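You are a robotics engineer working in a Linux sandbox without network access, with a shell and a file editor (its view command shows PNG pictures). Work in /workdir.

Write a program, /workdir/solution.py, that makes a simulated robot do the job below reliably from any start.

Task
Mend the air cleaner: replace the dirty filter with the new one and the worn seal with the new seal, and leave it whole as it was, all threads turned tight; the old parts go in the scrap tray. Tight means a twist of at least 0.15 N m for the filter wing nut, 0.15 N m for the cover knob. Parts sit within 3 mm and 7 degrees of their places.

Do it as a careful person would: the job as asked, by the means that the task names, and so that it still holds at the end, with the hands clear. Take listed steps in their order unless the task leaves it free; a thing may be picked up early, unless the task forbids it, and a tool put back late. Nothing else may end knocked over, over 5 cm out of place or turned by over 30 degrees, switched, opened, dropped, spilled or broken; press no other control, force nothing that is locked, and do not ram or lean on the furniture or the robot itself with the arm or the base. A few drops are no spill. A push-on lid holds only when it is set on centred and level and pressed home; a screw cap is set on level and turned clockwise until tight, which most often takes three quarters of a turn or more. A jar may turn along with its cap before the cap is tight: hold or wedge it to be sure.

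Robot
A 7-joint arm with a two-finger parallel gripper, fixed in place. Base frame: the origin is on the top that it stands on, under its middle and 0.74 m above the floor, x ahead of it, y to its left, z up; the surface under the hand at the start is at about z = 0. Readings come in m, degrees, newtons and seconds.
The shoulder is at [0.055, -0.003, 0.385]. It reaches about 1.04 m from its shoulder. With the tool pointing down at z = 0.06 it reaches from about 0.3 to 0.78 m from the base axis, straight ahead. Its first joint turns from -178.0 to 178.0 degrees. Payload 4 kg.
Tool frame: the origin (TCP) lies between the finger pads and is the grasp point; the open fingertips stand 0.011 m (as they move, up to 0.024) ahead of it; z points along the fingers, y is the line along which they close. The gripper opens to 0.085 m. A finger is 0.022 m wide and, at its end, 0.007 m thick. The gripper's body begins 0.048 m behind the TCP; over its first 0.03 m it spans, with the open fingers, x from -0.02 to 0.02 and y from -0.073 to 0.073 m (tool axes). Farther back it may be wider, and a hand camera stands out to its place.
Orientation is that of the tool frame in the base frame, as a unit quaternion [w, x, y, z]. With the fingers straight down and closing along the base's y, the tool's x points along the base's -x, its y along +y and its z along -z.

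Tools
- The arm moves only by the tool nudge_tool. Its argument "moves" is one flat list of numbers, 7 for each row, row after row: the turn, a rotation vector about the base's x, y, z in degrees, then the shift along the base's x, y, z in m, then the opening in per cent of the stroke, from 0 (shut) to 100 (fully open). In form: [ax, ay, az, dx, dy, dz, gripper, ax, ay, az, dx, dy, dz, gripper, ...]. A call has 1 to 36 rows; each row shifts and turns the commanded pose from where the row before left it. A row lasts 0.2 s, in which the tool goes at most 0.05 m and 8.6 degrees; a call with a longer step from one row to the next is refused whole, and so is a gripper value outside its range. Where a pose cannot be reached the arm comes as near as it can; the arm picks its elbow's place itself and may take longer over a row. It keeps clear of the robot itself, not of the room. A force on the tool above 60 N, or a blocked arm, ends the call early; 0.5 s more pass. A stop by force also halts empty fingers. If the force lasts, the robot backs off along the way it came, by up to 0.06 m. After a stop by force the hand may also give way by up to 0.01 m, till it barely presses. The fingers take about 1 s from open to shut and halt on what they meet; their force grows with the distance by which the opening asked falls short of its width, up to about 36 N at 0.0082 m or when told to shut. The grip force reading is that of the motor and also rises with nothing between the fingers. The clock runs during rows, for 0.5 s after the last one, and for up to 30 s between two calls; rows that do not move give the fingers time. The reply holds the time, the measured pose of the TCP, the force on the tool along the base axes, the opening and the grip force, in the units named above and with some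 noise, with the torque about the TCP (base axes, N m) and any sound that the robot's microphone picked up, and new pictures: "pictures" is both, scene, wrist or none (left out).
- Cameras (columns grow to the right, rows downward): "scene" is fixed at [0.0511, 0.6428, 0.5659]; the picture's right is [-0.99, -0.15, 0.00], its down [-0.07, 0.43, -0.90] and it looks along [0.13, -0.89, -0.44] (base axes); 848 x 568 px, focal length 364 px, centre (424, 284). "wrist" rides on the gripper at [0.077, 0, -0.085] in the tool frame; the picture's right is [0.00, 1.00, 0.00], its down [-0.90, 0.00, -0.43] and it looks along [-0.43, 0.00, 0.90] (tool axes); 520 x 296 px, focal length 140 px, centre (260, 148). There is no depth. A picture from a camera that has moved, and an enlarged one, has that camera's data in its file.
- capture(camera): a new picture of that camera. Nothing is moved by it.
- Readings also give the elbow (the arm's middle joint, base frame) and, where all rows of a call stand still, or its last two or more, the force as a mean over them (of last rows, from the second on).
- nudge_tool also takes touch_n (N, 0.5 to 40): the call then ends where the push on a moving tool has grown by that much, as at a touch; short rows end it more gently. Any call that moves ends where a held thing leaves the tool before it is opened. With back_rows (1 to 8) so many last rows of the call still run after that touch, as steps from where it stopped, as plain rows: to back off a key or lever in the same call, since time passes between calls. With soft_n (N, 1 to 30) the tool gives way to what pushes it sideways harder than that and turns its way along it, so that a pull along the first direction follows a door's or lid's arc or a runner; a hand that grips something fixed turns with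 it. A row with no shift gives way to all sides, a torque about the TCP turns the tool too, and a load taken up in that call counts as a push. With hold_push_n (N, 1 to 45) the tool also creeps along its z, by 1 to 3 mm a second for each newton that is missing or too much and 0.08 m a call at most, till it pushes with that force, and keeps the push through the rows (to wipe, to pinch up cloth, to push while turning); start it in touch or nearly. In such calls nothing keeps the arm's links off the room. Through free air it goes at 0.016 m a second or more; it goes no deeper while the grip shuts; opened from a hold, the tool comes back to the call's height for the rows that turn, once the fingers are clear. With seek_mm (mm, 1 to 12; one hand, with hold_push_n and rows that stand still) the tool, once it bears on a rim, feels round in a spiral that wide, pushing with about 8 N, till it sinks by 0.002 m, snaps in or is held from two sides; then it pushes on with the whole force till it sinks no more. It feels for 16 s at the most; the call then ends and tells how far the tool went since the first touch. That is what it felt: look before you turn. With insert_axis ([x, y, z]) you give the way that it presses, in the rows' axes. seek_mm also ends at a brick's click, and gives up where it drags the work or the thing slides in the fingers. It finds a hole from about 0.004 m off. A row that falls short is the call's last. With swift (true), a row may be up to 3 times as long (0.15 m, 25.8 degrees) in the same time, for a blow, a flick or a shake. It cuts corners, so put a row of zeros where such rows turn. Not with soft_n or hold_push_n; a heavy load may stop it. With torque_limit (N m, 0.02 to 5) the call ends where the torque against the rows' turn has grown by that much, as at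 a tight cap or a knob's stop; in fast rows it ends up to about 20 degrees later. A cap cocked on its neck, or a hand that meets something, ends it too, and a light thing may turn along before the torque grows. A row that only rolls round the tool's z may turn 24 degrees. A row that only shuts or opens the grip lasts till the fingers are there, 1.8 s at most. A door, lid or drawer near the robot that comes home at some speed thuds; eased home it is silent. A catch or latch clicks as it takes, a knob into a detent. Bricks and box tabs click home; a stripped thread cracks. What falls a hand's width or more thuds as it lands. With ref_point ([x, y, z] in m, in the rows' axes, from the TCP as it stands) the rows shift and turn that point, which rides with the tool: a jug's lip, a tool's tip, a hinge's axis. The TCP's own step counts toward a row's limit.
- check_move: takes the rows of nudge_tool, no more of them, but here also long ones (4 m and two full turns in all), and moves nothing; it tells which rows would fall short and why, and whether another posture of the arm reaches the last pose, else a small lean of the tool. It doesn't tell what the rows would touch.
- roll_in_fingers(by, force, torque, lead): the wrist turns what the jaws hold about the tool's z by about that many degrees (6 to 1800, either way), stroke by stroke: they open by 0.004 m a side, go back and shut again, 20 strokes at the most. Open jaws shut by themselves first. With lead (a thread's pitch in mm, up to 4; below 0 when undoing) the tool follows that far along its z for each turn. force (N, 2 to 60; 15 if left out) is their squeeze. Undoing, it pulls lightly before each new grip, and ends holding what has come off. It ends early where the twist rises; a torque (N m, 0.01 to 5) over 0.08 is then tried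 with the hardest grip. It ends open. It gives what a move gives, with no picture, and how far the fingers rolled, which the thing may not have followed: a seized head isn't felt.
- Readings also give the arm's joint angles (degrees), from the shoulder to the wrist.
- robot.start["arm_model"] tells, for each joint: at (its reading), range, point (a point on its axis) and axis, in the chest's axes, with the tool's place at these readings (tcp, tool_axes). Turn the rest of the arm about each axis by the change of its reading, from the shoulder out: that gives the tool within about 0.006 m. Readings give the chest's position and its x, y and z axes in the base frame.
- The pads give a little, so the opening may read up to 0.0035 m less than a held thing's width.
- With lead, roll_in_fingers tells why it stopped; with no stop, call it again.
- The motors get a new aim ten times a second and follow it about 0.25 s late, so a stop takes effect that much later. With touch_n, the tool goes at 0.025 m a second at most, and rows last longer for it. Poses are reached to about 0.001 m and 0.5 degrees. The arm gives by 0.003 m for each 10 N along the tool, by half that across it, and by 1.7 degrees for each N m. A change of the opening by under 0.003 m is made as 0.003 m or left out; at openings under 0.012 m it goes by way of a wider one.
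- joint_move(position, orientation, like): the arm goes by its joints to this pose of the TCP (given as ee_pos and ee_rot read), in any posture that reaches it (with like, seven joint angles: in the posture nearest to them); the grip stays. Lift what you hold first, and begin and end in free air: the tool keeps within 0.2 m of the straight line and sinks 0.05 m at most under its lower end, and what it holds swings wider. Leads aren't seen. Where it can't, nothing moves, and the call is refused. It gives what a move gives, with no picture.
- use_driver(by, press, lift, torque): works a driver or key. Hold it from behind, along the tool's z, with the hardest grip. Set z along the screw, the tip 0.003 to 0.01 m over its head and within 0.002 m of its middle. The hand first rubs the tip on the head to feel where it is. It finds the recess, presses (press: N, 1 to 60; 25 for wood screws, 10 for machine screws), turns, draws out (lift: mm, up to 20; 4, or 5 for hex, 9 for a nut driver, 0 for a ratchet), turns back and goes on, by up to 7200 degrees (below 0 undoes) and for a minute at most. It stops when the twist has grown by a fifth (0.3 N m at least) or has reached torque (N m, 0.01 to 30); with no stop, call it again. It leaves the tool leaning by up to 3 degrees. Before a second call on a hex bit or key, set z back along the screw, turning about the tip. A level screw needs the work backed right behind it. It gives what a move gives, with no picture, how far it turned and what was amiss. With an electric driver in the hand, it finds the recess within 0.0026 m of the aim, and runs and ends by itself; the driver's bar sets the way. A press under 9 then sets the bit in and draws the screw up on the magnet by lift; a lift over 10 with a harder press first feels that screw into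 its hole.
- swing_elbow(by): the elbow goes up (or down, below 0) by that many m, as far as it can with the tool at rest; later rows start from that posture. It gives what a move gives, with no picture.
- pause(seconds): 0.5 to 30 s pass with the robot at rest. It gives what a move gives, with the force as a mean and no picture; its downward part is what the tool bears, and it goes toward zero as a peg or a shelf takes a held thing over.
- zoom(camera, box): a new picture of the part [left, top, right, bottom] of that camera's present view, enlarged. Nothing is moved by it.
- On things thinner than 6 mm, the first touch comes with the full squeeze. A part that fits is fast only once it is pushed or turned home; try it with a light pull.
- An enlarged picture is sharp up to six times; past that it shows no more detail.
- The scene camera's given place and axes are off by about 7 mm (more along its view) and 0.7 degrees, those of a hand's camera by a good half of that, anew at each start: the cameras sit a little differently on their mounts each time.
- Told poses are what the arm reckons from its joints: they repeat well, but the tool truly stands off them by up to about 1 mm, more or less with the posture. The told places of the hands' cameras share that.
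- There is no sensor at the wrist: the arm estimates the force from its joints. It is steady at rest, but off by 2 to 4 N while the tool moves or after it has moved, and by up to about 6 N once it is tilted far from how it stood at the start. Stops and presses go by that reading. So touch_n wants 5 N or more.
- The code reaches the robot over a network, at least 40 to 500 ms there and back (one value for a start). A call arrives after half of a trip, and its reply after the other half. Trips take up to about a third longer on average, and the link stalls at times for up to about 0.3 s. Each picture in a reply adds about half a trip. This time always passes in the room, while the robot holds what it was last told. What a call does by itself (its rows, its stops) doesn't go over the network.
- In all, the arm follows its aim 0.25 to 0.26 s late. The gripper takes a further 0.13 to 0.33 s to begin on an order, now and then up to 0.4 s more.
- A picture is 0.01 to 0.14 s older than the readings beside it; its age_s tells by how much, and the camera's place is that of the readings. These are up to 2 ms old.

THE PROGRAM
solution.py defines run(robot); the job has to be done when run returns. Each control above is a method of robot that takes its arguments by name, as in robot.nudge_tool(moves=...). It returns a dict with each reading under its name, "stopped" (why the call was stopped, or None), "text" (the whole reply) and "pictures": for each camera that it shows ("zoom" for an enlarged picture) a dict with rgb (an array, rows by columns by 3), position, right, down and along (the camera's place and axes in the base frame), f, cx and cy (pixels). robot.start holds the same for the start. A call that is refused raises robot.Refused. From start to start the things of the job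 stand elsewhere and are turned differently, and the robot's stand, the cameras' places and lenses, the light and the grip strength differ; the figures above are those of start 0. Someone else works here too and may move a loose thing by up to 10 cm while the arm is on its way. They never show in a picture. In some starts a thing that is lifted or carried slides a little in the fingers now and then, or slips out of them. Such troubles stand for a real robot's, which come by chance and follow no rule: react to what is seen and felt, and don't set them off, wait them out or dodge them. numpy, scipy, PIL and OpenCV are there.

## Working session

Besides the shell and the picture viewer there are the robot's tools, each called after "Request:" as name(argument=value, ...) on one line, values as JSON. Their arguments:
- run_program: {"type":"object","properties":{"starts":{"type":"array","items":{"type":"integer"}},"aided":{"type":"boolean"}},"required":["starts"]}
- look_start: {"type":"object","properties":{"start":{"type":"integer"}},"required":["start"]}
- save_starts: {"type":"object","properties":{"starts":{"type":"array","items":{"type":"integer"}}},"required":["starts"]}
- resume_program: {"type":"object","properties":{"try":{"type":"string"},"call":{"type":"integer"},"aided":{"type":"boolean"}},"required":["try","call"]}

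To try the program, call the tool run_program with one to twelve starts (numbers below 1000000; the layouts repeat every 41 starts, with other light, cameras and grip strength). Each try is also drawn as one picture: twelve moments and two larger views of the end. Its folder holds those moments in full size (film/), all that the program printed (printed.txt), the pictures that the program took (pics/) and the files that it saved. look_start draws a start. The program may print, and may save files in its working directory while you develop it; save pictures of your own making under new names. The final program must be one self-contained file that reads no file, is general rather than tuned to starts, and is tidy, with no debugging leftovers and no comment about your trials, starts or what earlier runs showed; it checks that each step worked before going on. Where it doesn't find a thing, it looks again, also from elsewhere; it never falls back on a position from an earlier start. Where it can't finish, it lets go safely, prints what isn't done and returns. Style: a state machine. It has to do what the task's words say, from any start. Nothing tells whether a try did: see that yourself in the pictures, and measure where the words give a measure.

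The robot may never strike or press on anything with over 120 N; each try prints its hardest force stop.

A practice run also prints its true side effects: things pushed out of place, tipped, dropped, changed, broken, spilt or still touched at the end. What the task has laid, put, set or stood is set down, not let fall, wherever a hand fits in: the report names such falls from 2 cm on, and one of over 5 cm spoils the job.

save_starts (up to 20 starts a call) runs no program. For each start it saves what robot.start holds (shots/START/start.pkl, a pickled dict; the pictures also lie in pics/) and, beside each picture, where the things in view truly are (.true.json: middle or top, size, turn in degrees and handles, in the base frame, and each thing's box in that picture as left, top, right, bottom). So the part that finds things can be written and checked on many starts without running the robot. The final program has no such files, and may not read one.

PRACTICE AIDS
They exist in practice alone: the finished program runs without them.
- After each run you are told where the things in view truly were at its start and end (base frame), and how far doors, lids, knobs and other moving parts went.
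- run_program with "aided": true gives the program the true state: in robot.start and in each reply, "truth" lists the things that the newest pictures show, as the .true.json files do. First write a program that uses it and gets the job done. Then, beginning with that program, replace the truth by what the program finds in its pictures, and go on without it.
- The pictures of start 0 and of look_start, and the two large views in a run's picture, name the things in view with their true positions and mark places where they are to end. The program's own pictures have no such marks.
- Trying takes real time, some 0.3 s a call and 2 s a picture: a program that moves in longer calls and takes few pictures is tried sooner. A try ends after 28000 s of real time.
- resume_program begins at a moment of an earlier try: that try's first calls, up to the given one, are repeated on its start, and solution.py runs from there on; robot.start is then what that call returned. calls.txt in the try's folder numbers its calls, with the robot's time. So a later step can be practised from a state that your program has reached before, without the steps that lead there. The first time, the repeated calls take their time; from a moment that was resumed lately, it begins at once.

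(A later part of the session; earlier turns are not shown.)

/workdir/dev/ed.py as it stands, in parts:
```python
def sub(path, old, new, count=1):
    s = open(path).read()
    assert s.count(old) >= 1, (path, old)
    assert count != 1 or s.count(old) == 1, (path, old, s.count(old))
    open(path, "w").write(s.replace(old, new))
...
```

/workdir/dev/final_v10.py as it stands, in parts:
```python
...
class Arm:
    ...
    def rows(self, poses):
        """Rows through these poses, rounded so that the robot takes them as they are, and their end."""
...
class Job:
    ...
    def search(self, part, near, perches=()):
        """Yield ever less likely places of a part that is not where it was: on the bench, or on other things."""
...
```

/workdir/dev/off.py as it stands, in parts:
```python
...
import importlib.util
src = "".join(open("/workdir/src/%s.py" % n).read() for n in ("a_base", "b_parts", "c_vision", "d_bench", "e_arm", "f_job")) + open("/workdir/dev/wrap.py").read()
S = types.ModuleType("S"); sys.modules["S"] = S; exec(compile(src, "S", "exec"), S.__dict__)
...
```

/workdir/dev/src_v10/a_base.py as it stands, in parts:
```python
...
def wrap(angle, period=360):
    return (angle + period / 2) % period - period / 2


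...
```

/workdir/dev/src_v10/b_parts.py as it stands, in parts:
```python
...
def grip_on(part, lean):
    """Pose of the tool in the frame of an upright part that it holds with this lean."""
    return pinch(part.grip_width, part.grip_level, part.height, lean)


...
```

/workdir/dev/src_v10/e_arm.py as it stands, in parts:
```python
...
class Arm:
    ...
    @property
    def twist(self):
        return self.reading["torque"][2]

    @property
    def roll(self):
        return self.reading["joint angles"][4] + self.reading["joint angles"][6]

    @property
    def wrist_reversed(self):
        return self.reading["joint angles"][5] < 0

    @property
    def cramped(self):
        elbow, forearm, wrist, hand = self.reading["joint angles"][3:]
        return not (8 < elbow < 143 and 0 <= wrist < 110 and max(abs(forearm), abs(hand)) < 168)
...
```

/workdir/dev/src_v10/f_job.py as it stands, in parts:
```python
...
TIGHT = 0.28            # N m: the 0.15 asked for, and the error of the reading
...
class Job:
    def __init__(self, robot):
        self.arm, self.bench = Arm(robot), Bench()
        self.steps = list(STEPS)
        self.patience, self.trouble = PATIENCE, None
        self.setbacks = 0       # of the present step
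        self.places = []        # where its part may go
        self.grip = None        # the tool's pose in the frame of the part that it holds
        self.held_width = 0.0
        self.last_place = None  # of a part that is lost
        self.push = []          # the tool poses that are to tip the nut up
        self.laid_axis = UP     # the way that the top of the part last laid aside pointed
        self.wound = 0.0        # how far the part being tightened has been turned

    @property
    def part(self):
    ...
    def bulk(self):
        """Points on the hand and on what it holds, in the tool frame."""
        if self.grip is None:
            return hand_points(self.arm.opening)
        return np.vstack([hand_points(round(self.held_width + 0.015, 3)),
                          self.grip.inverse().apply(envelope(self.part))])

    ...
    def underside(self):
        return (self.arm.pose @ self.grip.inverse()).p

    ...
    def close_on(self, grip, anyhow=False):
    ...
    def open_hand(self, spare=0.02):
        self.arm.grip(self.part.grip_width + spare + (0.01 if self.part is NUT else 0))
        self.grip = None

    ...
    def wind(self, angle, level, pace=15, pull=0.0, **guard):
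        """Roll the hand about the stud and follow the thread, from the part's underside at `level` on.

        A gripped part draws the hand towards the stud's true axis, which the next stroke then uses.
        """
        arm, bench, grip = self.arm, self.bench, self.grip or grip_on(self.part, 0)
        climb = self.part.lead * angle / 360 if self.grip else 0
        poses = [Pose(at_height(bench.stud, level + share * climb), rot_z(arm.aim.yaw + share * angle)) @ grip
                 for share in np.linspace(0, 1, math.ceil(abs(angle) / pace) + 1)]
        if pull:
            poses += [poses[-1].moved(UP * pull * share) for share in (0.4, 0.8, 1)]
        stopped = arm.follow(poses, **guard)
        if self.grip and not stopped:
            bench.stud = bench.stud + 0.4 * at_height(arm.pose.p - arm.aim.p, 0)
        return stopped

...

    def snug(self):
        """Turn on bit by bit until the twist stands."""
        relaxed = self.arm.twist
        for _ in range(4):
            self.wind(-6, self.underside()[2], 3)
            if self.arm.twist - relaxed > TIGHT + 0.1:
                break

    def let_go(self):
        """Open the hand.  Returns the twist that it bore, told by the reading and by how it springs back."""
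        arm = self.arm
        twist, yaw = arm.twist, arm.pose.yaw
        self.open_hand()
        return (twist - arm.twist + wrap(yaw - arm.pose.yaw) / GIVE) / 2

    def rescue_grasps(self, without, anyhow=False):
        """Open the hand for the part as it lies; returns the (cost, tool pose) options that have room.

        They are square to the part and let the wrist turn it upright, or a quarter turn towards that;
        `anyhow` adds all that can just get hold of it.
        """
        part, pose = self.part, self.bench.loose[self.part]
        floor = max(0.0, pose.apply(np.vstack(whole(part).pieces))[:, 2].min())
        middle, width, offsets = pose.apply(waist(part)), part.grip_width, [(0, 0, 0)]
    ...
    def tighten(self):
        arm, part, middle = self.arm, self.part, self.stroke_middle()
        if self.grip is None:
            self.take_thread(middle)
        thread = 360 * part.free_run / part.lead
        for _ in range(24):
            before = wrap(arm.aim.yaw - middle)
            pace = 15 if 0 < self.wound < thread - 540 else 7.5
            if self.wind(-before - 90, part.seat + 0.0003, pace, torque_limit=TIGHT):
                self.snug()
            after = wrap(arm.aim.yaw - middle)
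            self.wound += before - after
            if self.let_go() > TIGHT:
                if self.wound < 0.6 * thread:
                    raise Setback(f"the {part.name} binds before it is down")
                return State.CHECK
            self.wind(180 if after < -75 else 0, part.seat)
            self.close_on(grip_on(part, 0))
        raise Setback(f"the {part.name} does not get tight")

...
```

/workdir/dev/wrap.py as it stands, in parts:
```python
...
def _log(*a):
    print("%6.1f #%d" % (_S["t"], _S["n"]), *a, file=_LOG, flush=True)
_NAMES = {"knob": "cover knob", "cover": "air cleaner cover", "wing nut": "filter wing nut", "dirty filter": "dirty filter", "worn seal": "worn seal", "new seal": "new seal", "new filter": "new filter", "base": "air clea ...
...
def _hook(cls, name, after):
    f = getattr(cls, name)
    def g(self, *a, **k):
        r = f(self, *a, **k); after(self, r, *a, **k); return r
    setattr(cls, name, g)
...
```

```bash
cd /workdir; cp dev/final_v10.py solution.py; ls runs/*/log.txt | wc -l; awk '/STATE tighten/{p=1} /STATE check/{p=0} p' runs/079_start408/log.txt | cut -c1-190 | tail -n 26
cat > dev/twist.py <<'E'
import glob, re, numpy as np
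rx = re.compile(r"\. nudge (\d+) (\{.*?\})? ?\[.*?\] yaw (\S+) lean \S+ F \[.*?\] T (\S+) w (\S+) ff (\S+) j3567 \S+ \S+ \S+ \S+ ?(.*)")
free = {"knob": [], "wing nut": []}; opened = {"knob": [], "wing nut": []}; rows = []
for f in sorted(glob.glob("runs/0[5-7]*/log.txt")):
    seg = None
    for line in open(f):
        if "STATE" in line:
            if seg and len(seg[1]) > 20 and "check" in line:
                part, calls, wound = seg
                back = [c[3] for c in calls if c[0] >= 10 and c[5] < 5]
                wind = [c for c in calls if c[1] and not c[6].startswith("stopped")]
                base = np.mean([c[3] for c in wind[:-1]])
                free[part] += [c[3] - base for c in wind[:-1]]; opened[part].append(np.mean(back) - base)
                k = max(i for i, c in enumerate(calls) if c[1])
                rows.append((f[5:-8], part, wound, sum(c[6].startswith("stopped") for c in calls), round(base, 2), calls[k][6][:7], [round(c[3] - base, 2) for c in calls[k:]]))
            seg = [line.split("STATE tighten ")[1].split(" cpu")[0], [], 0] if "STATE tighten" in line else None
        elif seg:
            m = rx.search(line)
            if m: seg[1].append((int(m[1]), m[2], float(m[3]), float(m[4]), float(m[5]), float(m[6]), m[7]))
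            if "M twist" in line: seg[2] = (float(line.split()[4]), int(line.split()[-1]))
for p in free:
    a = np.array(free[p]); print(p, len(a), "sd %.3f" % a.std(), "pct", np.percentile(a, [0.1, 1, 99, 99.9]).round(2), "max", a.max().round(2), "open-free %.3f sd %.3f" % (np.mean(opened[p]), np.std(opened[p])))
    w = np.array([r[2][1] for r in rows if r[1] == p]); print(" wound", np.sort(w)[:8], np.percentile(w, [10, 50, 90]), np.sort(w)[-5:], len(w))
    print(" stops", np.bincount([r[3] for r in rows if r[1] == p]))
for r in rows[-36:]: print(*r)
E
python dev/twist.py
```

```text
196
1149.2 #541   . nudge 13  [512.1 -195.1 160.0] yaw 67.0 lean -0.2 F [-0.2, -0.2, 2.1] T 0.05 w 49.7 ff 0 j3567 -21 21 45 72  
1150.8 #542   . nudge 1  [512.3 -195.0 159.7] yaw 66.8 lean 0.1 F [-1.0, -0.8, 2.1] T 0.06 w 29.6 ff 39 j3567 -21 21 45 72  
1154.3 #543   . nudge 13 {'torque_limit': 0.28} [512.2 -196.0 159.4] yaw -113.5 lean 0.0 F [-1.3, -1.6, -0.7] T 0.15 w 29.6 ff 39 j3567 28 -27 47 -67  
1155.7 #544   . nudge 1  [512.9 -195.2 159.4] yaw -113.6 lean 0.0 F [-0.6, 0.6, -0.4] T -0.01 w 49.7 ff 0 j3567 28 -27 47 -67  
1155.7 #544  M twist 0.10 wound 1620
1159.2 #545   . nudge 13  [512.4 -195.1 159.8] yaw 67.0 lean -0.1 F [-0.1, 1.2, 1.1] T 0.14 w 49.7 ff 0 j3567 -21 21 44 72  
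1160.8 #546   . nudge 1  [512.2 -195.3 159.6] yaw 66.7 lean -0.2 F [-1.7, 1.1, 1.1] T -0.03 w 29.1 ff 39 j3567 -21 21 44 72  
1166.4 #547   . nudge 13 {'torque_limit': 0.28} [512.3 -195.4 159.2] yaw -113.5 lean -0.1 F [0.4, 0.3, 0.8] T -0.11 w 29.1 ff 38 j3567 27 -26 46 -67  
1167.8 #548   . nudge 1  [512.3 -195.4 159.1] yaw -113.5 lean -0.1 F [0.5, 0.5, 0.9] T -0.14 w 49.7 ff 0 j3567 27 -26 46 -67  
1167.8 #548  M twist 0.02 wound 1800
1171.3 #549   . nudge 13  [512.1 -195.0 159.5] yaw 66.9 lean -0.1 F [0.6, 1.2, 0.5] T -0.06 w 49.7 ff 0 j3567 -20 20 44 72  
1173.1 #550   . nudge 1  [512.3 -195.0 159.6] yaw 66.7 lean -0.1 F [0.5, 1.2, 1.4] T -0.03 w 29.1 ff 39 j3567 -20 20 44 72  
1182.0 #551   . nudge 25 {'torque_limit': 0.28} [512.2 -195.7 159.2] yaw -113.3 lean 0.2 F [-1.7, -1.7, 0.7] T 0.19 w 29.1 ff 39 j3567 27 -25 46 -68  
1183.6 #552   . nudge 1  [512.7 -195.0 158.9] yaw -113.3 lean 0.2 F [0.3, 0.7, 0.5] T 0.12 w 49.7 ff 0 j3567 27 -25 47 -68  
1183.6 #552  M twist 0.04 wound 1980
1187.1 #553   . nudge 13  [512.9 -194.8 159.9] yaw 66.7 lean -0.3 F [-1.3, -0.8, 1.0] T 0.05 w 49.7 ff 0 j3567 -22 22 45 71  
1189.4 #554   . nudge 1  [512.4 -194.8 159.8] yaw 66.4 lean -0.3 F [-2.5, 0.1, 1.9] T 0.1 w 29.1 ff 39 j3567 -22 22 45 70  
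1195.2 #555   . nudge 25 {'torque_limit': 0.28} [512.1 -195.8 159.2] yaw -113.3 lean 0.1 F [-0.5, -3.6, -0.7] T 0.13 w 29.1 ff 39 j3567 26 -24 46 -68  
1196.6 #556   . nudge 1  [512.8 -194.8 159.1] yaw -113.4 lean 0.1 F [0.6, -0.7, -0.3] T 0.07 w 49.7 ff 0 j3567 26 -24 46 -69  
1196.6 #556  M twist 0.08 wound 2160
1200.1 #557   . nudge 13  [512.9 -195.5 160.0] yaw 67.0 lean 0.0 F [0.1, 0.5, 1.5] T 0.22 w 49.7 ff 0 j3567 -24 24 45 70  
1201.7 #558   . nudge 1  [512.1 -195.3 160.3] yaw 66.8 lean 0.1 F [0.3, -1.1, 2.5] T 0.15 w 29.1 ff 38 j3567 -24 24 45 70  
1203.4 #559   . nudge 25 {'torque_limit': 0.28} [512.1 -195.3 160.2] yaw 52.1 lean 0.0 F [-0.3, -0.3, 0.8] T -0.07 w 29.1 ff 39 j3567 -20 20 44 58 stopped in row 4: the torque grew by the am
1204.8 #560   . nudge 3  [512.1 -195.3 160.2] yaw 47.4 lean -0.0 F [0.1, 0.2, 0.7] T 0.36 w 29.1 ff 39 j3567 -19 19 44 54  
1206.3 #561   . nudge 1  [512.1 -195.3 160.2] yaw 46.7 lean -0.0 F [1.4, 0.2, 0.5] T 0.06 w 49.7 ff 0 j3567 -19 18 44 54  
1206.3 #561  M twist 0.36 wound 2180
knob 205 sd 0.072 pct [-0.19 -0.17  0.16  0.19] max 0.19 open-free -0.013 sd 0.029
 wound [2160 2171 2174 2175 2176 2177 2180 2181] [2174. 2187. 2209.] [2197 2201 2209 2213 2363] 21
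 stops [1 9 6 2 1 2]
wing nut 233 sd 0.071 pct [-0.22 -0.18  0.16  0.24] max 0.24 open-free -0.009 sd 0.024
 wound [2160 2171 2199 2199 2200 2204 2204 2205] [2199.  2208.  2232.2] [2223 2225 2234 2238 2290] 23
 stops [ 0 12  6  3  2]
062_start305 wing nut (0.41, 2225) 2 0.02 stopped [np.float64(0.12), np.float64(0.36), np.float64(0.32), np.float64(0.53), np.float64(0.04)]
062_start305 knob (0.39, 2197) 1 0.02 stopped [np.float64(-0.08), np.float64(0.43), np.float64(0.08)]
063_start246 wing nut (0.32, 2205) 2 -0.17 stopped [np.float64(-0.03), np.float64(0.26), np.float64(0.42), np.float64(0.18)]
063_start246 knob (0.39, 2189) 2 -0.19 stopped [np.float64(-0.23), np.float64(0.58), np.float64(0.15)]
063_start247 wing nut (0.69, 2223) 2 -0.02 stopped [np.float64(0.01), np.float64(0.72), np.float64(-0.02)]
063_start247 knob (0.55, 2190) 1 0.02 stopped [np.float64(-0.12), np.float64(0.44), np.float64(-0.06)]
063_start248 wing nut (0.32, 2204) 1 -0.05 stopped [np.float64(-0.18), np.float64(0.28), np.float64(-0.01)]
063_start248 knob (0.29, 2160) 0 -0.02   [np.float64(0.18), np.float64(-0.06)]
063_start250 wing nut (0.29, 2199) 1 0.03 stopped [np.float64(-0.26), np.float64(0.24), np.float64(-0.08)]
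063_start250 knob (0.66, 2189) 1 -0.0 stopped [np.float64(-0.39), np.float64(0.55), np.float64(-0.02)]
063_start251 wing nut (0.37, 2171) 4 -0.07 stopped [np.float64(-0.3), np.float64(0.29), np.float64(-0.02)]
063_start251 knob (0.49, 2190) 5 -0.03 stopped [np.float64(-0.05), np.float64(0.19), np.float64(0.16), np.float64(0.33), np.float64(0.44), np.float64(0.01)]
063_start253 wing nut (0.45, 2214) 3 0.19 stopped [np.float64(-0.04), np.float64(0.19), np.float64(0.22), np.float64(0.38), np.float64(-0.05)]
063_start253 knob (0.4, 2185) 3 0.11 stopped [np.float64(-0.41), np.float64(0.31), np.float64(-0.15)]
063_start254 wing nut (0.36, 2290) 1 0.02 stopped [np.float64(-0.16), np.float64(0.13), np.float64(0.25), np.float64(-0.1)]
063_start254 knob (0.33, 2175) 2 0.04 stopped [np.float64(-0.31), np.float64(0.33), np.float64(-0.05)]
064_start249 wing nut (0.53, 2210) 4 0.03 stopped [np.float64(-0.33), np.float64(0.49), np.float64(0.03)]
064_start249 knob (0.8, 2209) 2 0.05 stopped [np.float64(-0.33), np.float64(0.62), np.float64(-0.07)]
064_start251 wing nut (0.54, 2208) 3 -0.05 stopped [np.float64(-0.08), np.float64(0.38), np.float64(0.05)]
064_start251 knob (0.37, 2174) 1 -0.03 stopped [np.float64(0.07), np.float64(0.28), np.float64(0.3), np.float64(0.32), np.float64(0.4), np.float64(0.08)]
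064_start255 wing nut (0.41, 2214) 2 0.0 stopped [np.float64(0.02), np.float64(0.38), np.float64(0.32), np.float64(0.44), np.float64(0.01)]
064_start255 knob (0.35, 2171) 1 0.01 stopped [np.float64(-0.19), np.float64(0.16), np.float64(0.24), np.float64(-0.12)]
064_start256 wing nut (0.44, 2205) 1 0.08 stopped [np.float64(-0.13), np.float64(0.65), np.float64(0.17)]
064_start256 knob (0.32, 2363) 1 0.1 stopped [np.float64(-0.13), np.float64(0.03), np.float64(0.31), np.float64(0.04)]
064_start257 wing nut (0.39, 2210) 3 0.09 stopped [np.float64(-0.05), np.float64(0.35), np.float64(-0.02)]
064_start257 knob (0.42, 2213) 4 0.03 stopped [np.float64(-0.11), np.float64(0.39), np.float64(0.03)]
064_start258 wing nut (0.41, 2204) 1 0.09 stopped [np.float64(-0.06), np.float64(0.38), np.float64(-0.01)]
064_start258 knob (0.36, 2181) 1 0.09 stopped [np.float64(-0.21), np.float64(0.42), np.float64(0.09)]
064_start259 wing nut (0.54, 2208) 1 -0.13 stopped [np.float64(-0.14), np.float64(0.38), np.float64(-0.08)]
064_start259 knob (0.67, 2201) 5 -0.13 stopped [np.float64(-0.73), np.float64(0.73), np.float64(-0.01)]
064_start260 wing nut (0.44, 2215) 1 0.21 stopped [np.float64(-0.12), np.float64(0.12), np.float64(0.24), np.float64(0.41), np.float64(-0.04)]
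064_start260 knob (0.41, 2183) 2 0.29 stopped [np.float64(-0.04), np.float64(0.19), np.float64(-0.12), np.float64(0.38), np.float64(-0.02)]
079_start406 wing nut (0.33, 2160) 1 0.26   [np.float64(0.26), np.float64(-0.1)]
079_start406 knob (0.33, 2176) 3 0.31 stopped [np.float64(-0.25), np.float64(0.09), np.float64(0.3), np.float64(-0.0)]
079_start408 wing nut (0.31, 2199) 2 0.01 stopped [np.float64(-0.36), np.float64(0.15), np.float64(-0.12)]
079_start408 knob (0.36, 2180) 1 0.08 stopped [np.float64(-0.15), np.float64(0.28), np.float64(-0.02)]
```

```bash
cd /workdir; awk '/STATE tighten wing/{p=1} /STATE check/{p=0} p' runs/079_start406/log.txt | cut -c1-170 | tail -n 7; cat > solution.py <<'E'
import numpy as np
from scipy.spatial.transform import Rotation
def yaw(r):
    w, *xyz = r["ee_rot"]; R = Rotation.from_quat([*xyz, w]).as_matrix()
    return np.degrees(np.arctan2(R[1, 0], R[0, 0]))
F = open("probe.txt", "w")
def P(*a): print(*a, file=F, flush=True)
def truth(robot):
    return [(t["name"][-4:], t.get("yaw")) for t in robot.capture(camera="wrist").get("truth", []) if "nut" in t["name"] or "base" in t["name"]]
def run(robot):
    op = 100 * 0.049 / 0.085
    P(robot.start["width"], truth(robot))
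    robot.nudge_tool(moves=[0, 0, 0, 0, 0, 0, op])
    robot.nudge_tool(moves=[0, 0, 15, 0, 0, 0.000625 / 12, op] * 12)
    robot.nudge_tool(moves=[0, 0, 0, 0, 0, 0, 0])
    r = robot.nudge_tool(moves=[0, 0, 15, 0, 0, 0.000625 / 12, 0] * 5); y0 = yaw(r)
    for k in range(56):
        r = robot.nudge_tool(moves=[0, 0, -1.5, 0, 0, 0, 0] * 2)
        P(k, "lag %.2f" % ((yaw(r) - y0 + 3 * (k + 1) + 180) % 360 - 180), "T", r["torque"][2], r["width"], truth(robot) if k > 22 and k % 2 else "")
    r = robot.nudge_tool(moves=[0, 0, 0, 0, 0, 0, op]); P("open lag %.2f" % ((yaw(r) - y0 + 3 * (k + 1) + 180) % 360 - 180), r["torque"][2])
E
```

```text
 982.5 #482   . nudge 1  [401.9 -270.5 113.8] yaw -128.2 lean -0.1 F [0.5, -0.7, 1.3] T 0.21 w 49.6 ff 0 j3567 24 -31 33 -61  
 982.5 #482  M twist -0.03 wound 1980
 986.0 #483   . nudge 13  [401.9 -270.2 114.1] yaw 52.1 lean 0.2 F [0.8, -0.9, 0.2] T 0.3 w 49.6 ff 0 j3567 -22 29 32 64  
 987.7 #484   . nudge 1  [401.8 -270.3 114.0] yaw 52.0 lean 0.0 F [0.7, -1.0, 0.6] T 0.3 w 17.6 ff 37 j3567 -22 28 32 64  
 993.4 #485   . nudge 25 {'torque_limit': 0.28} [402.1 -270.0 113.5] yaw -127.5 lean -0.1 F [0.7, -0.9, 1.4] T 0.52 w 17.6 ff 38 j3567 23 -30 33 -61  
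 995.2 #486   . nudge 1  [402.1 -270.0 114.4] yaw -128.0 lean -0.1 F [0.9, -0.1, 0.8] T 0.16 w 49.6 ff 0 j3567 23 -30 33 -61  
 995.2 #486  M twist 0.33 wound 2160
```

Request:
resume_program(try="079_start406", call=485, aided=true)

```text
start 406: the program ran to its end; ended at 1075 s after 79 calls; force stops 0; side effects: none; picture: runs/083_start406/film.png
truly, at the start (base frame, m): air cleaner base middle [0.402, -0.27, 0.069], turned 3.0 degrees; new seal middle [0.666, -0.476, 0.005], turned -13.0 degrees; new filter middle [0.707, -0.354, 0.024], turned -78.0 degrees; air cleaner cover middle [0.402, -0.27, 0.079], turned 3.0 degrees; cover knob middle [0.402, -0.27, 0.139], turned 3.0 degrees; scrap tray top [0.29, -0.05, 0.004], turned -45.0 degrees
truly, at the end (base frame, m): air cleaner base middle [0.403, -0.27, 0.069], turned -6.0 degrees; new filter middle [0.403, -0.27, 0.064], turned -93.0 degrees; air cleaner cover middle [0.211, -0.302, 0.049], turned -23.0 degrees; filter wing nut middle [0.403, -0.27, 0.096], turned -6.0 degrees; cover knob middle [0.4, -0.43, 0.012], turned 61.0 degrees; dirty filter middle [0.321, -0.08, 0.028], turned 10.0 degrees; worn seal middle [0.252, -0.012, 0.009], turned -7.0 degrees; scrap tray top [0.29, -0.049, 0.004], turned -45.0 degrees; scrap tray middle [0.29, -0.049, 0.015], turned -45.0 degrees; air cleaner leaflet middle [0.707, -0.034, 0.133], turned -55.0 degrees
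```

```bash
cd /workdir; cat runs/083_start406/probe.txt | cut -c1-120
```

```text
0.0176 [('base', 3.0), (' nut', 31.0)]
0 lag 0.03 T 0.08 0.0172 
1 lag 0.05 T 0.35 0.0172 
2 lag 0.13 T 0.27 0.0172 
3 lag 0.14 T 0.43 0.0172 
4 lag 0.15 T 0.27 0.0172 
5 lag -0.06 T 0.07 0.0172 
6 lag 0.24 T 0.22 0.0172 
7 lag -0.11 T 0.3 0.0172 
8 lag -0.05 T 0.09 0.0172 
9 lag 0.19 T 0.25 0.0172 
10 lag 0.11 T 0.23 0.0172 
11 lag 0.11 T 0.4 0.0172 
12 lag 0.03 T 0.14 0.0172 
13 lag 0.03 T 0.26 0.0172 
14 lag -0.05 T 0.23 0.0172 
15 lag -0.06 T 0.27 0.0172 
16 lag 0.01 T 0.3 0.0172 
17 lag -0.11 T 0.23 0.0172 
18 lag 0.03 T 0.33 0.0172 
19 lag 0.13 T 0.39 0.0172 
20 lag 0.14 T 0.27 0.0172 
21 lag 0.16 T 0.17 0.0172 
22 lag 0.29 T 0.53 0.0172 
23 lag 0.51 T 0.41 0.0172 [('base', 3.0), (' nut', 33.0)]
24 lag 0.44 T 0.45 0.0176 
25 lag 0.52 T 0.69 0.0176 [('base', 3.0), (' nut', 29.0)]
26 lag 0.64 T 0.51 0.0176 
27 lag 0.77 T 0.74 0.0176 [('base', 3.0), (' nut', 25.0)]
28 lag 0.58 T 0.73 0.0181 
29 lag 0.43 T 0.6 0.0181 [('base', 3.0), (' nut', 22.0)]
30 lag 0.64 T 0.46 0.0185 
31 lag 0.77 T 0.54 0.0185 [('base', 3.0), (' nut', 22.0)]
32 lag 0.69 T 0.54 0.0185 
33 lag 0.63 T 0.49 0.0189 [('base', 3.0), (' nut', 22.0)]
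34 lag 0.35 T 0.35 0.0189 
35 lag 0.43 T 0.36 0.0189 [('base', 3.0), (' nut', 22.0)]
36 lag 0.41 T 0.46 0.0189 
37 lag 0.07 T 0.39 0.0185 [('base', 3.0), (' nut', 22.0)]
38 lag 0.19 T 0.14 0.0185 
39 lag 0.09 T 0.12 0.0181 [('base', 3.0), (' nut', 22.0)]
40 lag -0.24 T 0.2 0.0181 
41 lag 0.24 T 0.25 0.0176 [('base', 3.0), (' nut', 22.0)]
42 lag 0.37 T 0.43 0.0172 
43 lag 0.73 T 0.63 0.0176 [('base', 3.0), (' nut', 21.0)]
44 lag 0.52 T 0.77 0.0181 
45 lag 0.65 T 0.53 0.0185 [('base', 3.0), (' nut', 21.0)]
46 lag 1.00 T 0.81 0.0185 
47 lag 0.99 T 0.53 0.0185 [('base', 3.0), (' nut', 17.0)]
48 lag 0.75 T 0.93 0.0185 
49 lag 0.96 T 0.9 0.0185 [('base', 3.0), (' nut', 11.0)]
50 lag 1.15 T 0.86 0.0185 
51 lag 1.21 T 0.77 0.0185 [('base', 1.0), (' nut', 6.0)]
52 lag 1.23 T 0.9 0.0185 
53 lag 1.04 T 0.83 0.0185 [('base', -3.0), (' nut', 0.0)]
54 lag 1.25 T 0.79 0.0185 
55 lag 1.35 T 0.77 0.0185 [('base', -6.0), (' nut', -5.0)]
open lag 0.23 0.2
```

```bash
cd /workdir; cat > dev/twist2.py <<'E'
import glob, re, numpy as np
rx = re.compile(r"\. nudge (\d+) (\{.*?\})? ?\[.*?\] yaw (\S+) lean \S+ F \[.*?\] T (\S+) w (\S+) ff (\S+) j3567 \S+ \S+ \S+ \S+ ?(.*)")
err = {n: [] for n in (4, 8, 12)}
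for f in sorted(glob.glob("runs/0[5-7]*/log.txt")):
    seg = None
    for line in open(f):
        if "STATE" in line:
            if seg and len(seg) > 40:
                back = [c[3] for c in seg if c[0] >= 10 and c[5] < 5]
                wind = [c[3] for c in seg if c[1] and not c[6].startswith("stopped")]
                for n in err: err[n].append(np.mean(wind[-5:-1]) - np.mean(back[-n:]))
            seg = [] if "STATE tighten" in line else None
        elif seg is not None:
            m = rx.search(line)
            if m: seg.append((int(m[1]), m[2], float(m[3]), float(m[4]), float(m[5]), float(m[6]), m[7]))
for n, e in err.items(): print(n, len(e), "mean %.3f sd %.3f expected %.3f max %.2f" % (np.mean(e), np.std(e), 0.072 * (1 / 4 + 1 / n) ** .5, np.abs(e).max()))
E
python dev/twist2.py; head -22 src/a_base.py; grep -n "GIVE\|let_go\|TIGHT\|\.twist" src/*.py dev/wrap.py; sed -n '/^def run/,$p' dev/wrap.py
```

```text
4 44 mean 0.006 sd 0.051 expected 0.051 max 0.13
8 44 mean 0.011 sd 0.045 expected 0.044 max 0.12
12 44 mean 0.011 sd 0.046 expected 0.042 max 0.11
"""Service the air cleaner: swap its filter and seal, then close it up tight.

Lengths are in metres, angles in degrees, poses in the robot's base frame.  A part's own frame has
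its origin in the middle of its underside and z along its bore.
"""
import contextlib
import copy
import dataclasses
import functools
import itertools
import math
from enum import Enum, auto

import cv2
import numpy as np
from scipy import ndimage
from scipy.optimize import least_squares
from scipy.spatial.transform import Rotation

UP = np.array([0.0, 0.0, 1.0])


src/f_job.py:23:    TIGHTEN = auto()
src/f_job.py:43:TIGHT = 0.28            # N m: the 0.15 asked for, and the error of the reading
src/f_job.py:44:GIVE = 1.7              # degrees that the arm gives for each N m
src/f_job.py:499:        relaxed = self.arm.twist
src/f_job.py:502:            if self.arm.twist - relaxed > TIGHT + 0.1:
src/f_job.py:505:    def let_go(self):
src/f_job.py:508:        twist, yaw = arm.twist, arm.pose.yaw
src/f_job.py:510:        return (twist - arm.twist + wrap(yaw - arm.pose.yaw) / GIVE) / 2
src/f_job.py:605:            return State.TIGHTEN if part.lead else State.CHECK if part is NEW_SEAL else State.PRESS
src/f_job.py:777:            if self.wind(-before - 90, part.seat + 0.0003, pace, torque_limit=TIGHT):
src/f_job.py:781:            if self.let_go() > TIGHT:
dev/wrap.py:87:_hook(Job, "let_go", lambda s, r, *a: _log(" M twist %.2f wound %.0f" % (r, s.wound)))
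def run(robot):
    if RESUME: job = _load(robot, RESUME); Job.survey = lambda s: State.CHOOSE
    else: job = _S["job"] = Job(_Spy(robot))
    if NDROPS: random_drops(robot, *NDROPS)
    _report(job)
def _report(job):
    import io
    buf = io.StringIO()
    try:
        with contextlib.redirect_stdout(buf): job.run()
    except Exception: print(traceback.format_exc()[-600:])
    lines = buf.getvalue().splitlines(); sb = [l for l in lines if l.startswith("SETBACK")]
    print("\n".join([l[8:] for l in sb[:6]] + ([] if len(sb) <= 6 else ["... %d setbacks" % len(sb)]) + [l for l in lines if l.startswith("Not done")][:1] + lines[-1:]))
Part.__repr__ = lambda s: s.name
NDROPS = (); GAINS = ()
DROPS = []   # (part name, goal name, state, nth moving call with a load in that state, row)
def _forced(s, k):
    job = _S["job"]
    if not DROPS or job is None or job.grip is None or not job.steps or len(k["moves"]) < 21: return None
    for d in DROPS:
        if d[:3] == (job.part.name, job.goal.name, _S["state"]):
            _S["k_state"] += 1
            if _S["k_state"] < d[3]: return None
            DROPS.remove(d); rows = np.array(k["moves"]).reshape(-1, 7); r = min(d[4], len(rows) - 2); rows = rows[:r + 4]; shut = rows[0, 6]
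            rows[r:, 6] = min(100, (job.held_width + 0.015) / STROKE * 100)
            s.r.nudge_tool(moves=rows.ravel().tolist()); rep = dict(s.r.nudge_tool(moves=[0] * 6 + [shut])); _S["n"] += 1
            rep["stopped"] = "FORCED DROP: the held thing left the tool"; return rep
def random_drops(robot, count, salt=0, only=None):
    rng = np.random.default_rng(int(robot.start["pictures"]["scene"]["rgb"].sum()) + salt)
    pool = []
    for part, goal in STEPS:
        if only and part.name not in only: continue
        pool += [(part.name, goal.name, "fit", rng.integers(1, 5), rng.integers(1, 14))] if goal is Goal.STUD else [
            (part.name, goal.name, "set_down", rng.integers(1, 4), rng.integers(1, 14)) if rng.random() < .7 else (part.name, goal.name, "lift_off", 2, rng.integers(8, 26))]
    for k in rng.permutation(len(pool))[:count]: DROPS.append(pool[k])
UNTIL = 0
_hook(Job, "next_step", lambda s, r: s.steps.clear() if len(s.steps) <= UNTIL else None)
```

```bash
cd /workdir/dev && cat > p30.py <<'E'
from ed import *
sub(A, "import contextlib\n", "import collections\nimport contextlib\n")
sub(J, """TIGHT = 0.28            # N m: the 0.15 asked for, and the error of the reading
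GIVE = 1.7              # degrees that the arm gives for each N m
""", """TIGHT = 0.2             # N m: the 0.15 asked for, and a margin
SEATING = 0.28          # N m: a twist that stands out from the reading's scatter and so ends a stroke
""")
sub(J, """        self.wound = 0.0        # how far the part being tightened has been turned
""", """        self.wound = 0.0        # how far the part being tightened has been turned
        self.idle_twists = collections.deque(maxlen=12)     # what the open hand reads over the stud
""")
sub(J, """        if self.grip and not stopped:
            bench.stud =""", """        if self.grip is None:
            self.idle_twists.append(arm.twist)
        elif not stopped:
            bench.stud =""")
s = open(J).read()
a, b = s.index("    def snug(self):"), s.index("    def rescue_grasps(")
s = s[:a] + '''    def twist(self):
        return self.arm.twist - np.mean(self.idle_twists)

    def snug(self):
        """Turn on bit by bit.  True once the readings, too noisy one by one, add up to a tight thread."""
        excess = 0.0
        for step in (6, 3, 3, 3, 3, 3, 3, 3):
            self.wind(-step, self.underside()[2], 3)
            excess = max(0.0, excess + min(self.twist() - TIGHT, 1.5 * TIGHT))
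            if excess > 2 * TIGHT:
                return True
        return False

''' + s[b:]
open(J, "w").write(s)
sub(J, """        for _ in range(24):
            before = wrap(arm.aim.yaw - middle)""", """        for _ in range(30):
            before = wrap(arm.aim.yaw - middle)""")
sub(J, """            if self.wind(-before - 90, part.seat + 0.0003, pace, torque_limit=TIGHT):
                self.snug()
            after = wrap(arm.aim.yaw - middle)
            self.wound += before - after
            if self.let_go() > TIGHT:
""", """            stopped = self.wind(-before - 90, part.seat + 0.0003, pace, torque_limit=SEATING)
            tight = (stopped or self.twist() > SEATING) and self.snug()
            after = wrap(arm.aim.yaw - middle)
            self.wound += before - after
            self.open_hand()
            if tight:
""")
sub("/workdir/dev/wrap.py", """_hook(Job, "let_go", lambda s, r, *a: _log(" M twist %.2f wound %.0f" % (r, s.wound)))""",
    """_hook(Job, "snug", lambda s, r, *a: _log(" M twist", r, "zero %.2f wound %.0f" % (np.mean(s.idle_twists), s.wound)))""")
E
python p30.py; cat > audit.py <<'E'
_tighten = Job.tighten
def _yaws(job):
    T = {t["name"]: t["yaw"] for t in job.arm.robot.capture(camera="wrist")["truth"] if "yaw" in t}
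    return T.get("air cleaner base"), T.get(_NAMES[job.part.name])
def _audit(self):
    b0 = _S["truth"]["air cleaner base"]["yaw"]
    state = _tighten(self)
    self.close_on(grip_on(self.part, 0))
    b1, p1 = _yaws(self); rows = []; total = 0
    for k in range(30):
        self.wind(-3, self.underside()[2], 3); total += 3
        b, p = _yaws(self); rows.append((wrap(p1 - b1 - p + b), wrap(b1 - b), self.twist()))
        if rows[-1][1] >= 4: break
    _log("AUDIT", [(int(a), int(b), round(t, 2)) for a, b, t in rows])
    moving = [(a, t) for (a0, b0_, _), (a, b, t) in zip([(0, 0, 0)] + rows, rows) if a + b > a0 + b0_ + 1]
    stored = np.mean([t - 0.018 * a for a, t in moving]) if moving else -1
    print("%s: wound %.0f base %.0f more %.0f sat %.2f left at %.2f" % (self.part.name[-4:], self.wound, wrap(b0 - b1), rows[-1][0], np.mean([t for a, b, t in rows[-2:]]), stored), file=_AUD)
    self.open_hand()
    return state
import io
_AUD = io.StringIO(); Job.tighten = _audit; _run = run
def run(robot):
    _run(robot); print(_AUD.getvalue().strip())
E
cd ..; ./build.sh dev; cat dev/audit.py >> solution.py; git diff --stat 2>/dev/null; diff dev/src_v10/f_job.py src/f_job.py
```

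```text
2238 solution.py
43,44c43,44
< TIGHT = 0.28            # N m: the 0.15 asked for, and the error of the reading
< GIVE = 1.7              # degrees that the arm gives for each N m
---
> TIGHT = 0.2             # N m: the 0.15 asked for, and a margin
> SEATING = 0.28          # N m: a twist that stands out from the reading's scatter and so ends a stroke
67a68
>         self.idle_twists = collections.deque(maxlen=12)     # what the open hand reads over the stud
487c488,490
<         if self.grip and not stopped:
---
>         if self.grip is None:
>             self.idle_twists.append(arm.twist)
>         elif not stopped:
497,503c500,501
<     def snug(self):
<         """Turn on bit by bit until the twist stands."""
<         relaxed = self.arm.twist
<         for _ in range(4):
<             self.wind(-6, self.underside()[2], 3)
<             if self.arm.twist - relaxed > TIGHT + 0.1:
<                 break
---
>     def twist(self):
>         return self.arm.twist - np.mean(self.idle_twists)
505,510c503,511
<     def let_go(self):
<         """Open the hand.  Returns the twist that it bore, told by the reading and by how it springs back."""
<         arm = self.arm
<         twist, yaw = arm.twist, arm.pose.yaw
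<         self.open_hand()
<         return (twist - arm.twist + wrap(yaw - arm.pose.yaw) / GIVE) / 2
---
>     def snug(self):
>         """Turn on bit by bit.  True once the readings, too noisy one by one, add up to a tight thread."""
>         excess = 0.0
>         for step in (6, 3, 3, 3, 3, 3, 3, 3):
>             self.wind(-step, self.underside()[2], 3)
>             excess = max(0.0, excess + min(self.twist() - TIGHT, 1.5 * TIGHT))
>             if excess > 2 * TIGHT:
>                 return True
>         return False
774c775
<         for _ in range(24):
---
>         for _ in range(30):
777,778c778,779
<             if self.wind(-before - 90, part.seat + 0.0003, pace, torque_limit=TIGHT):
<                 self.snug()
---
>             stopped = self.wind(-before - 90, part.seat + 0.0003, pace, torque_limit=SEATING)
>             tight = (stopped or self.twist() > SEATING) and self.snug()
781c782,783
<             if self.let_go() > TIGHT:
---
>             self.open_hand()
>             if tight:
```

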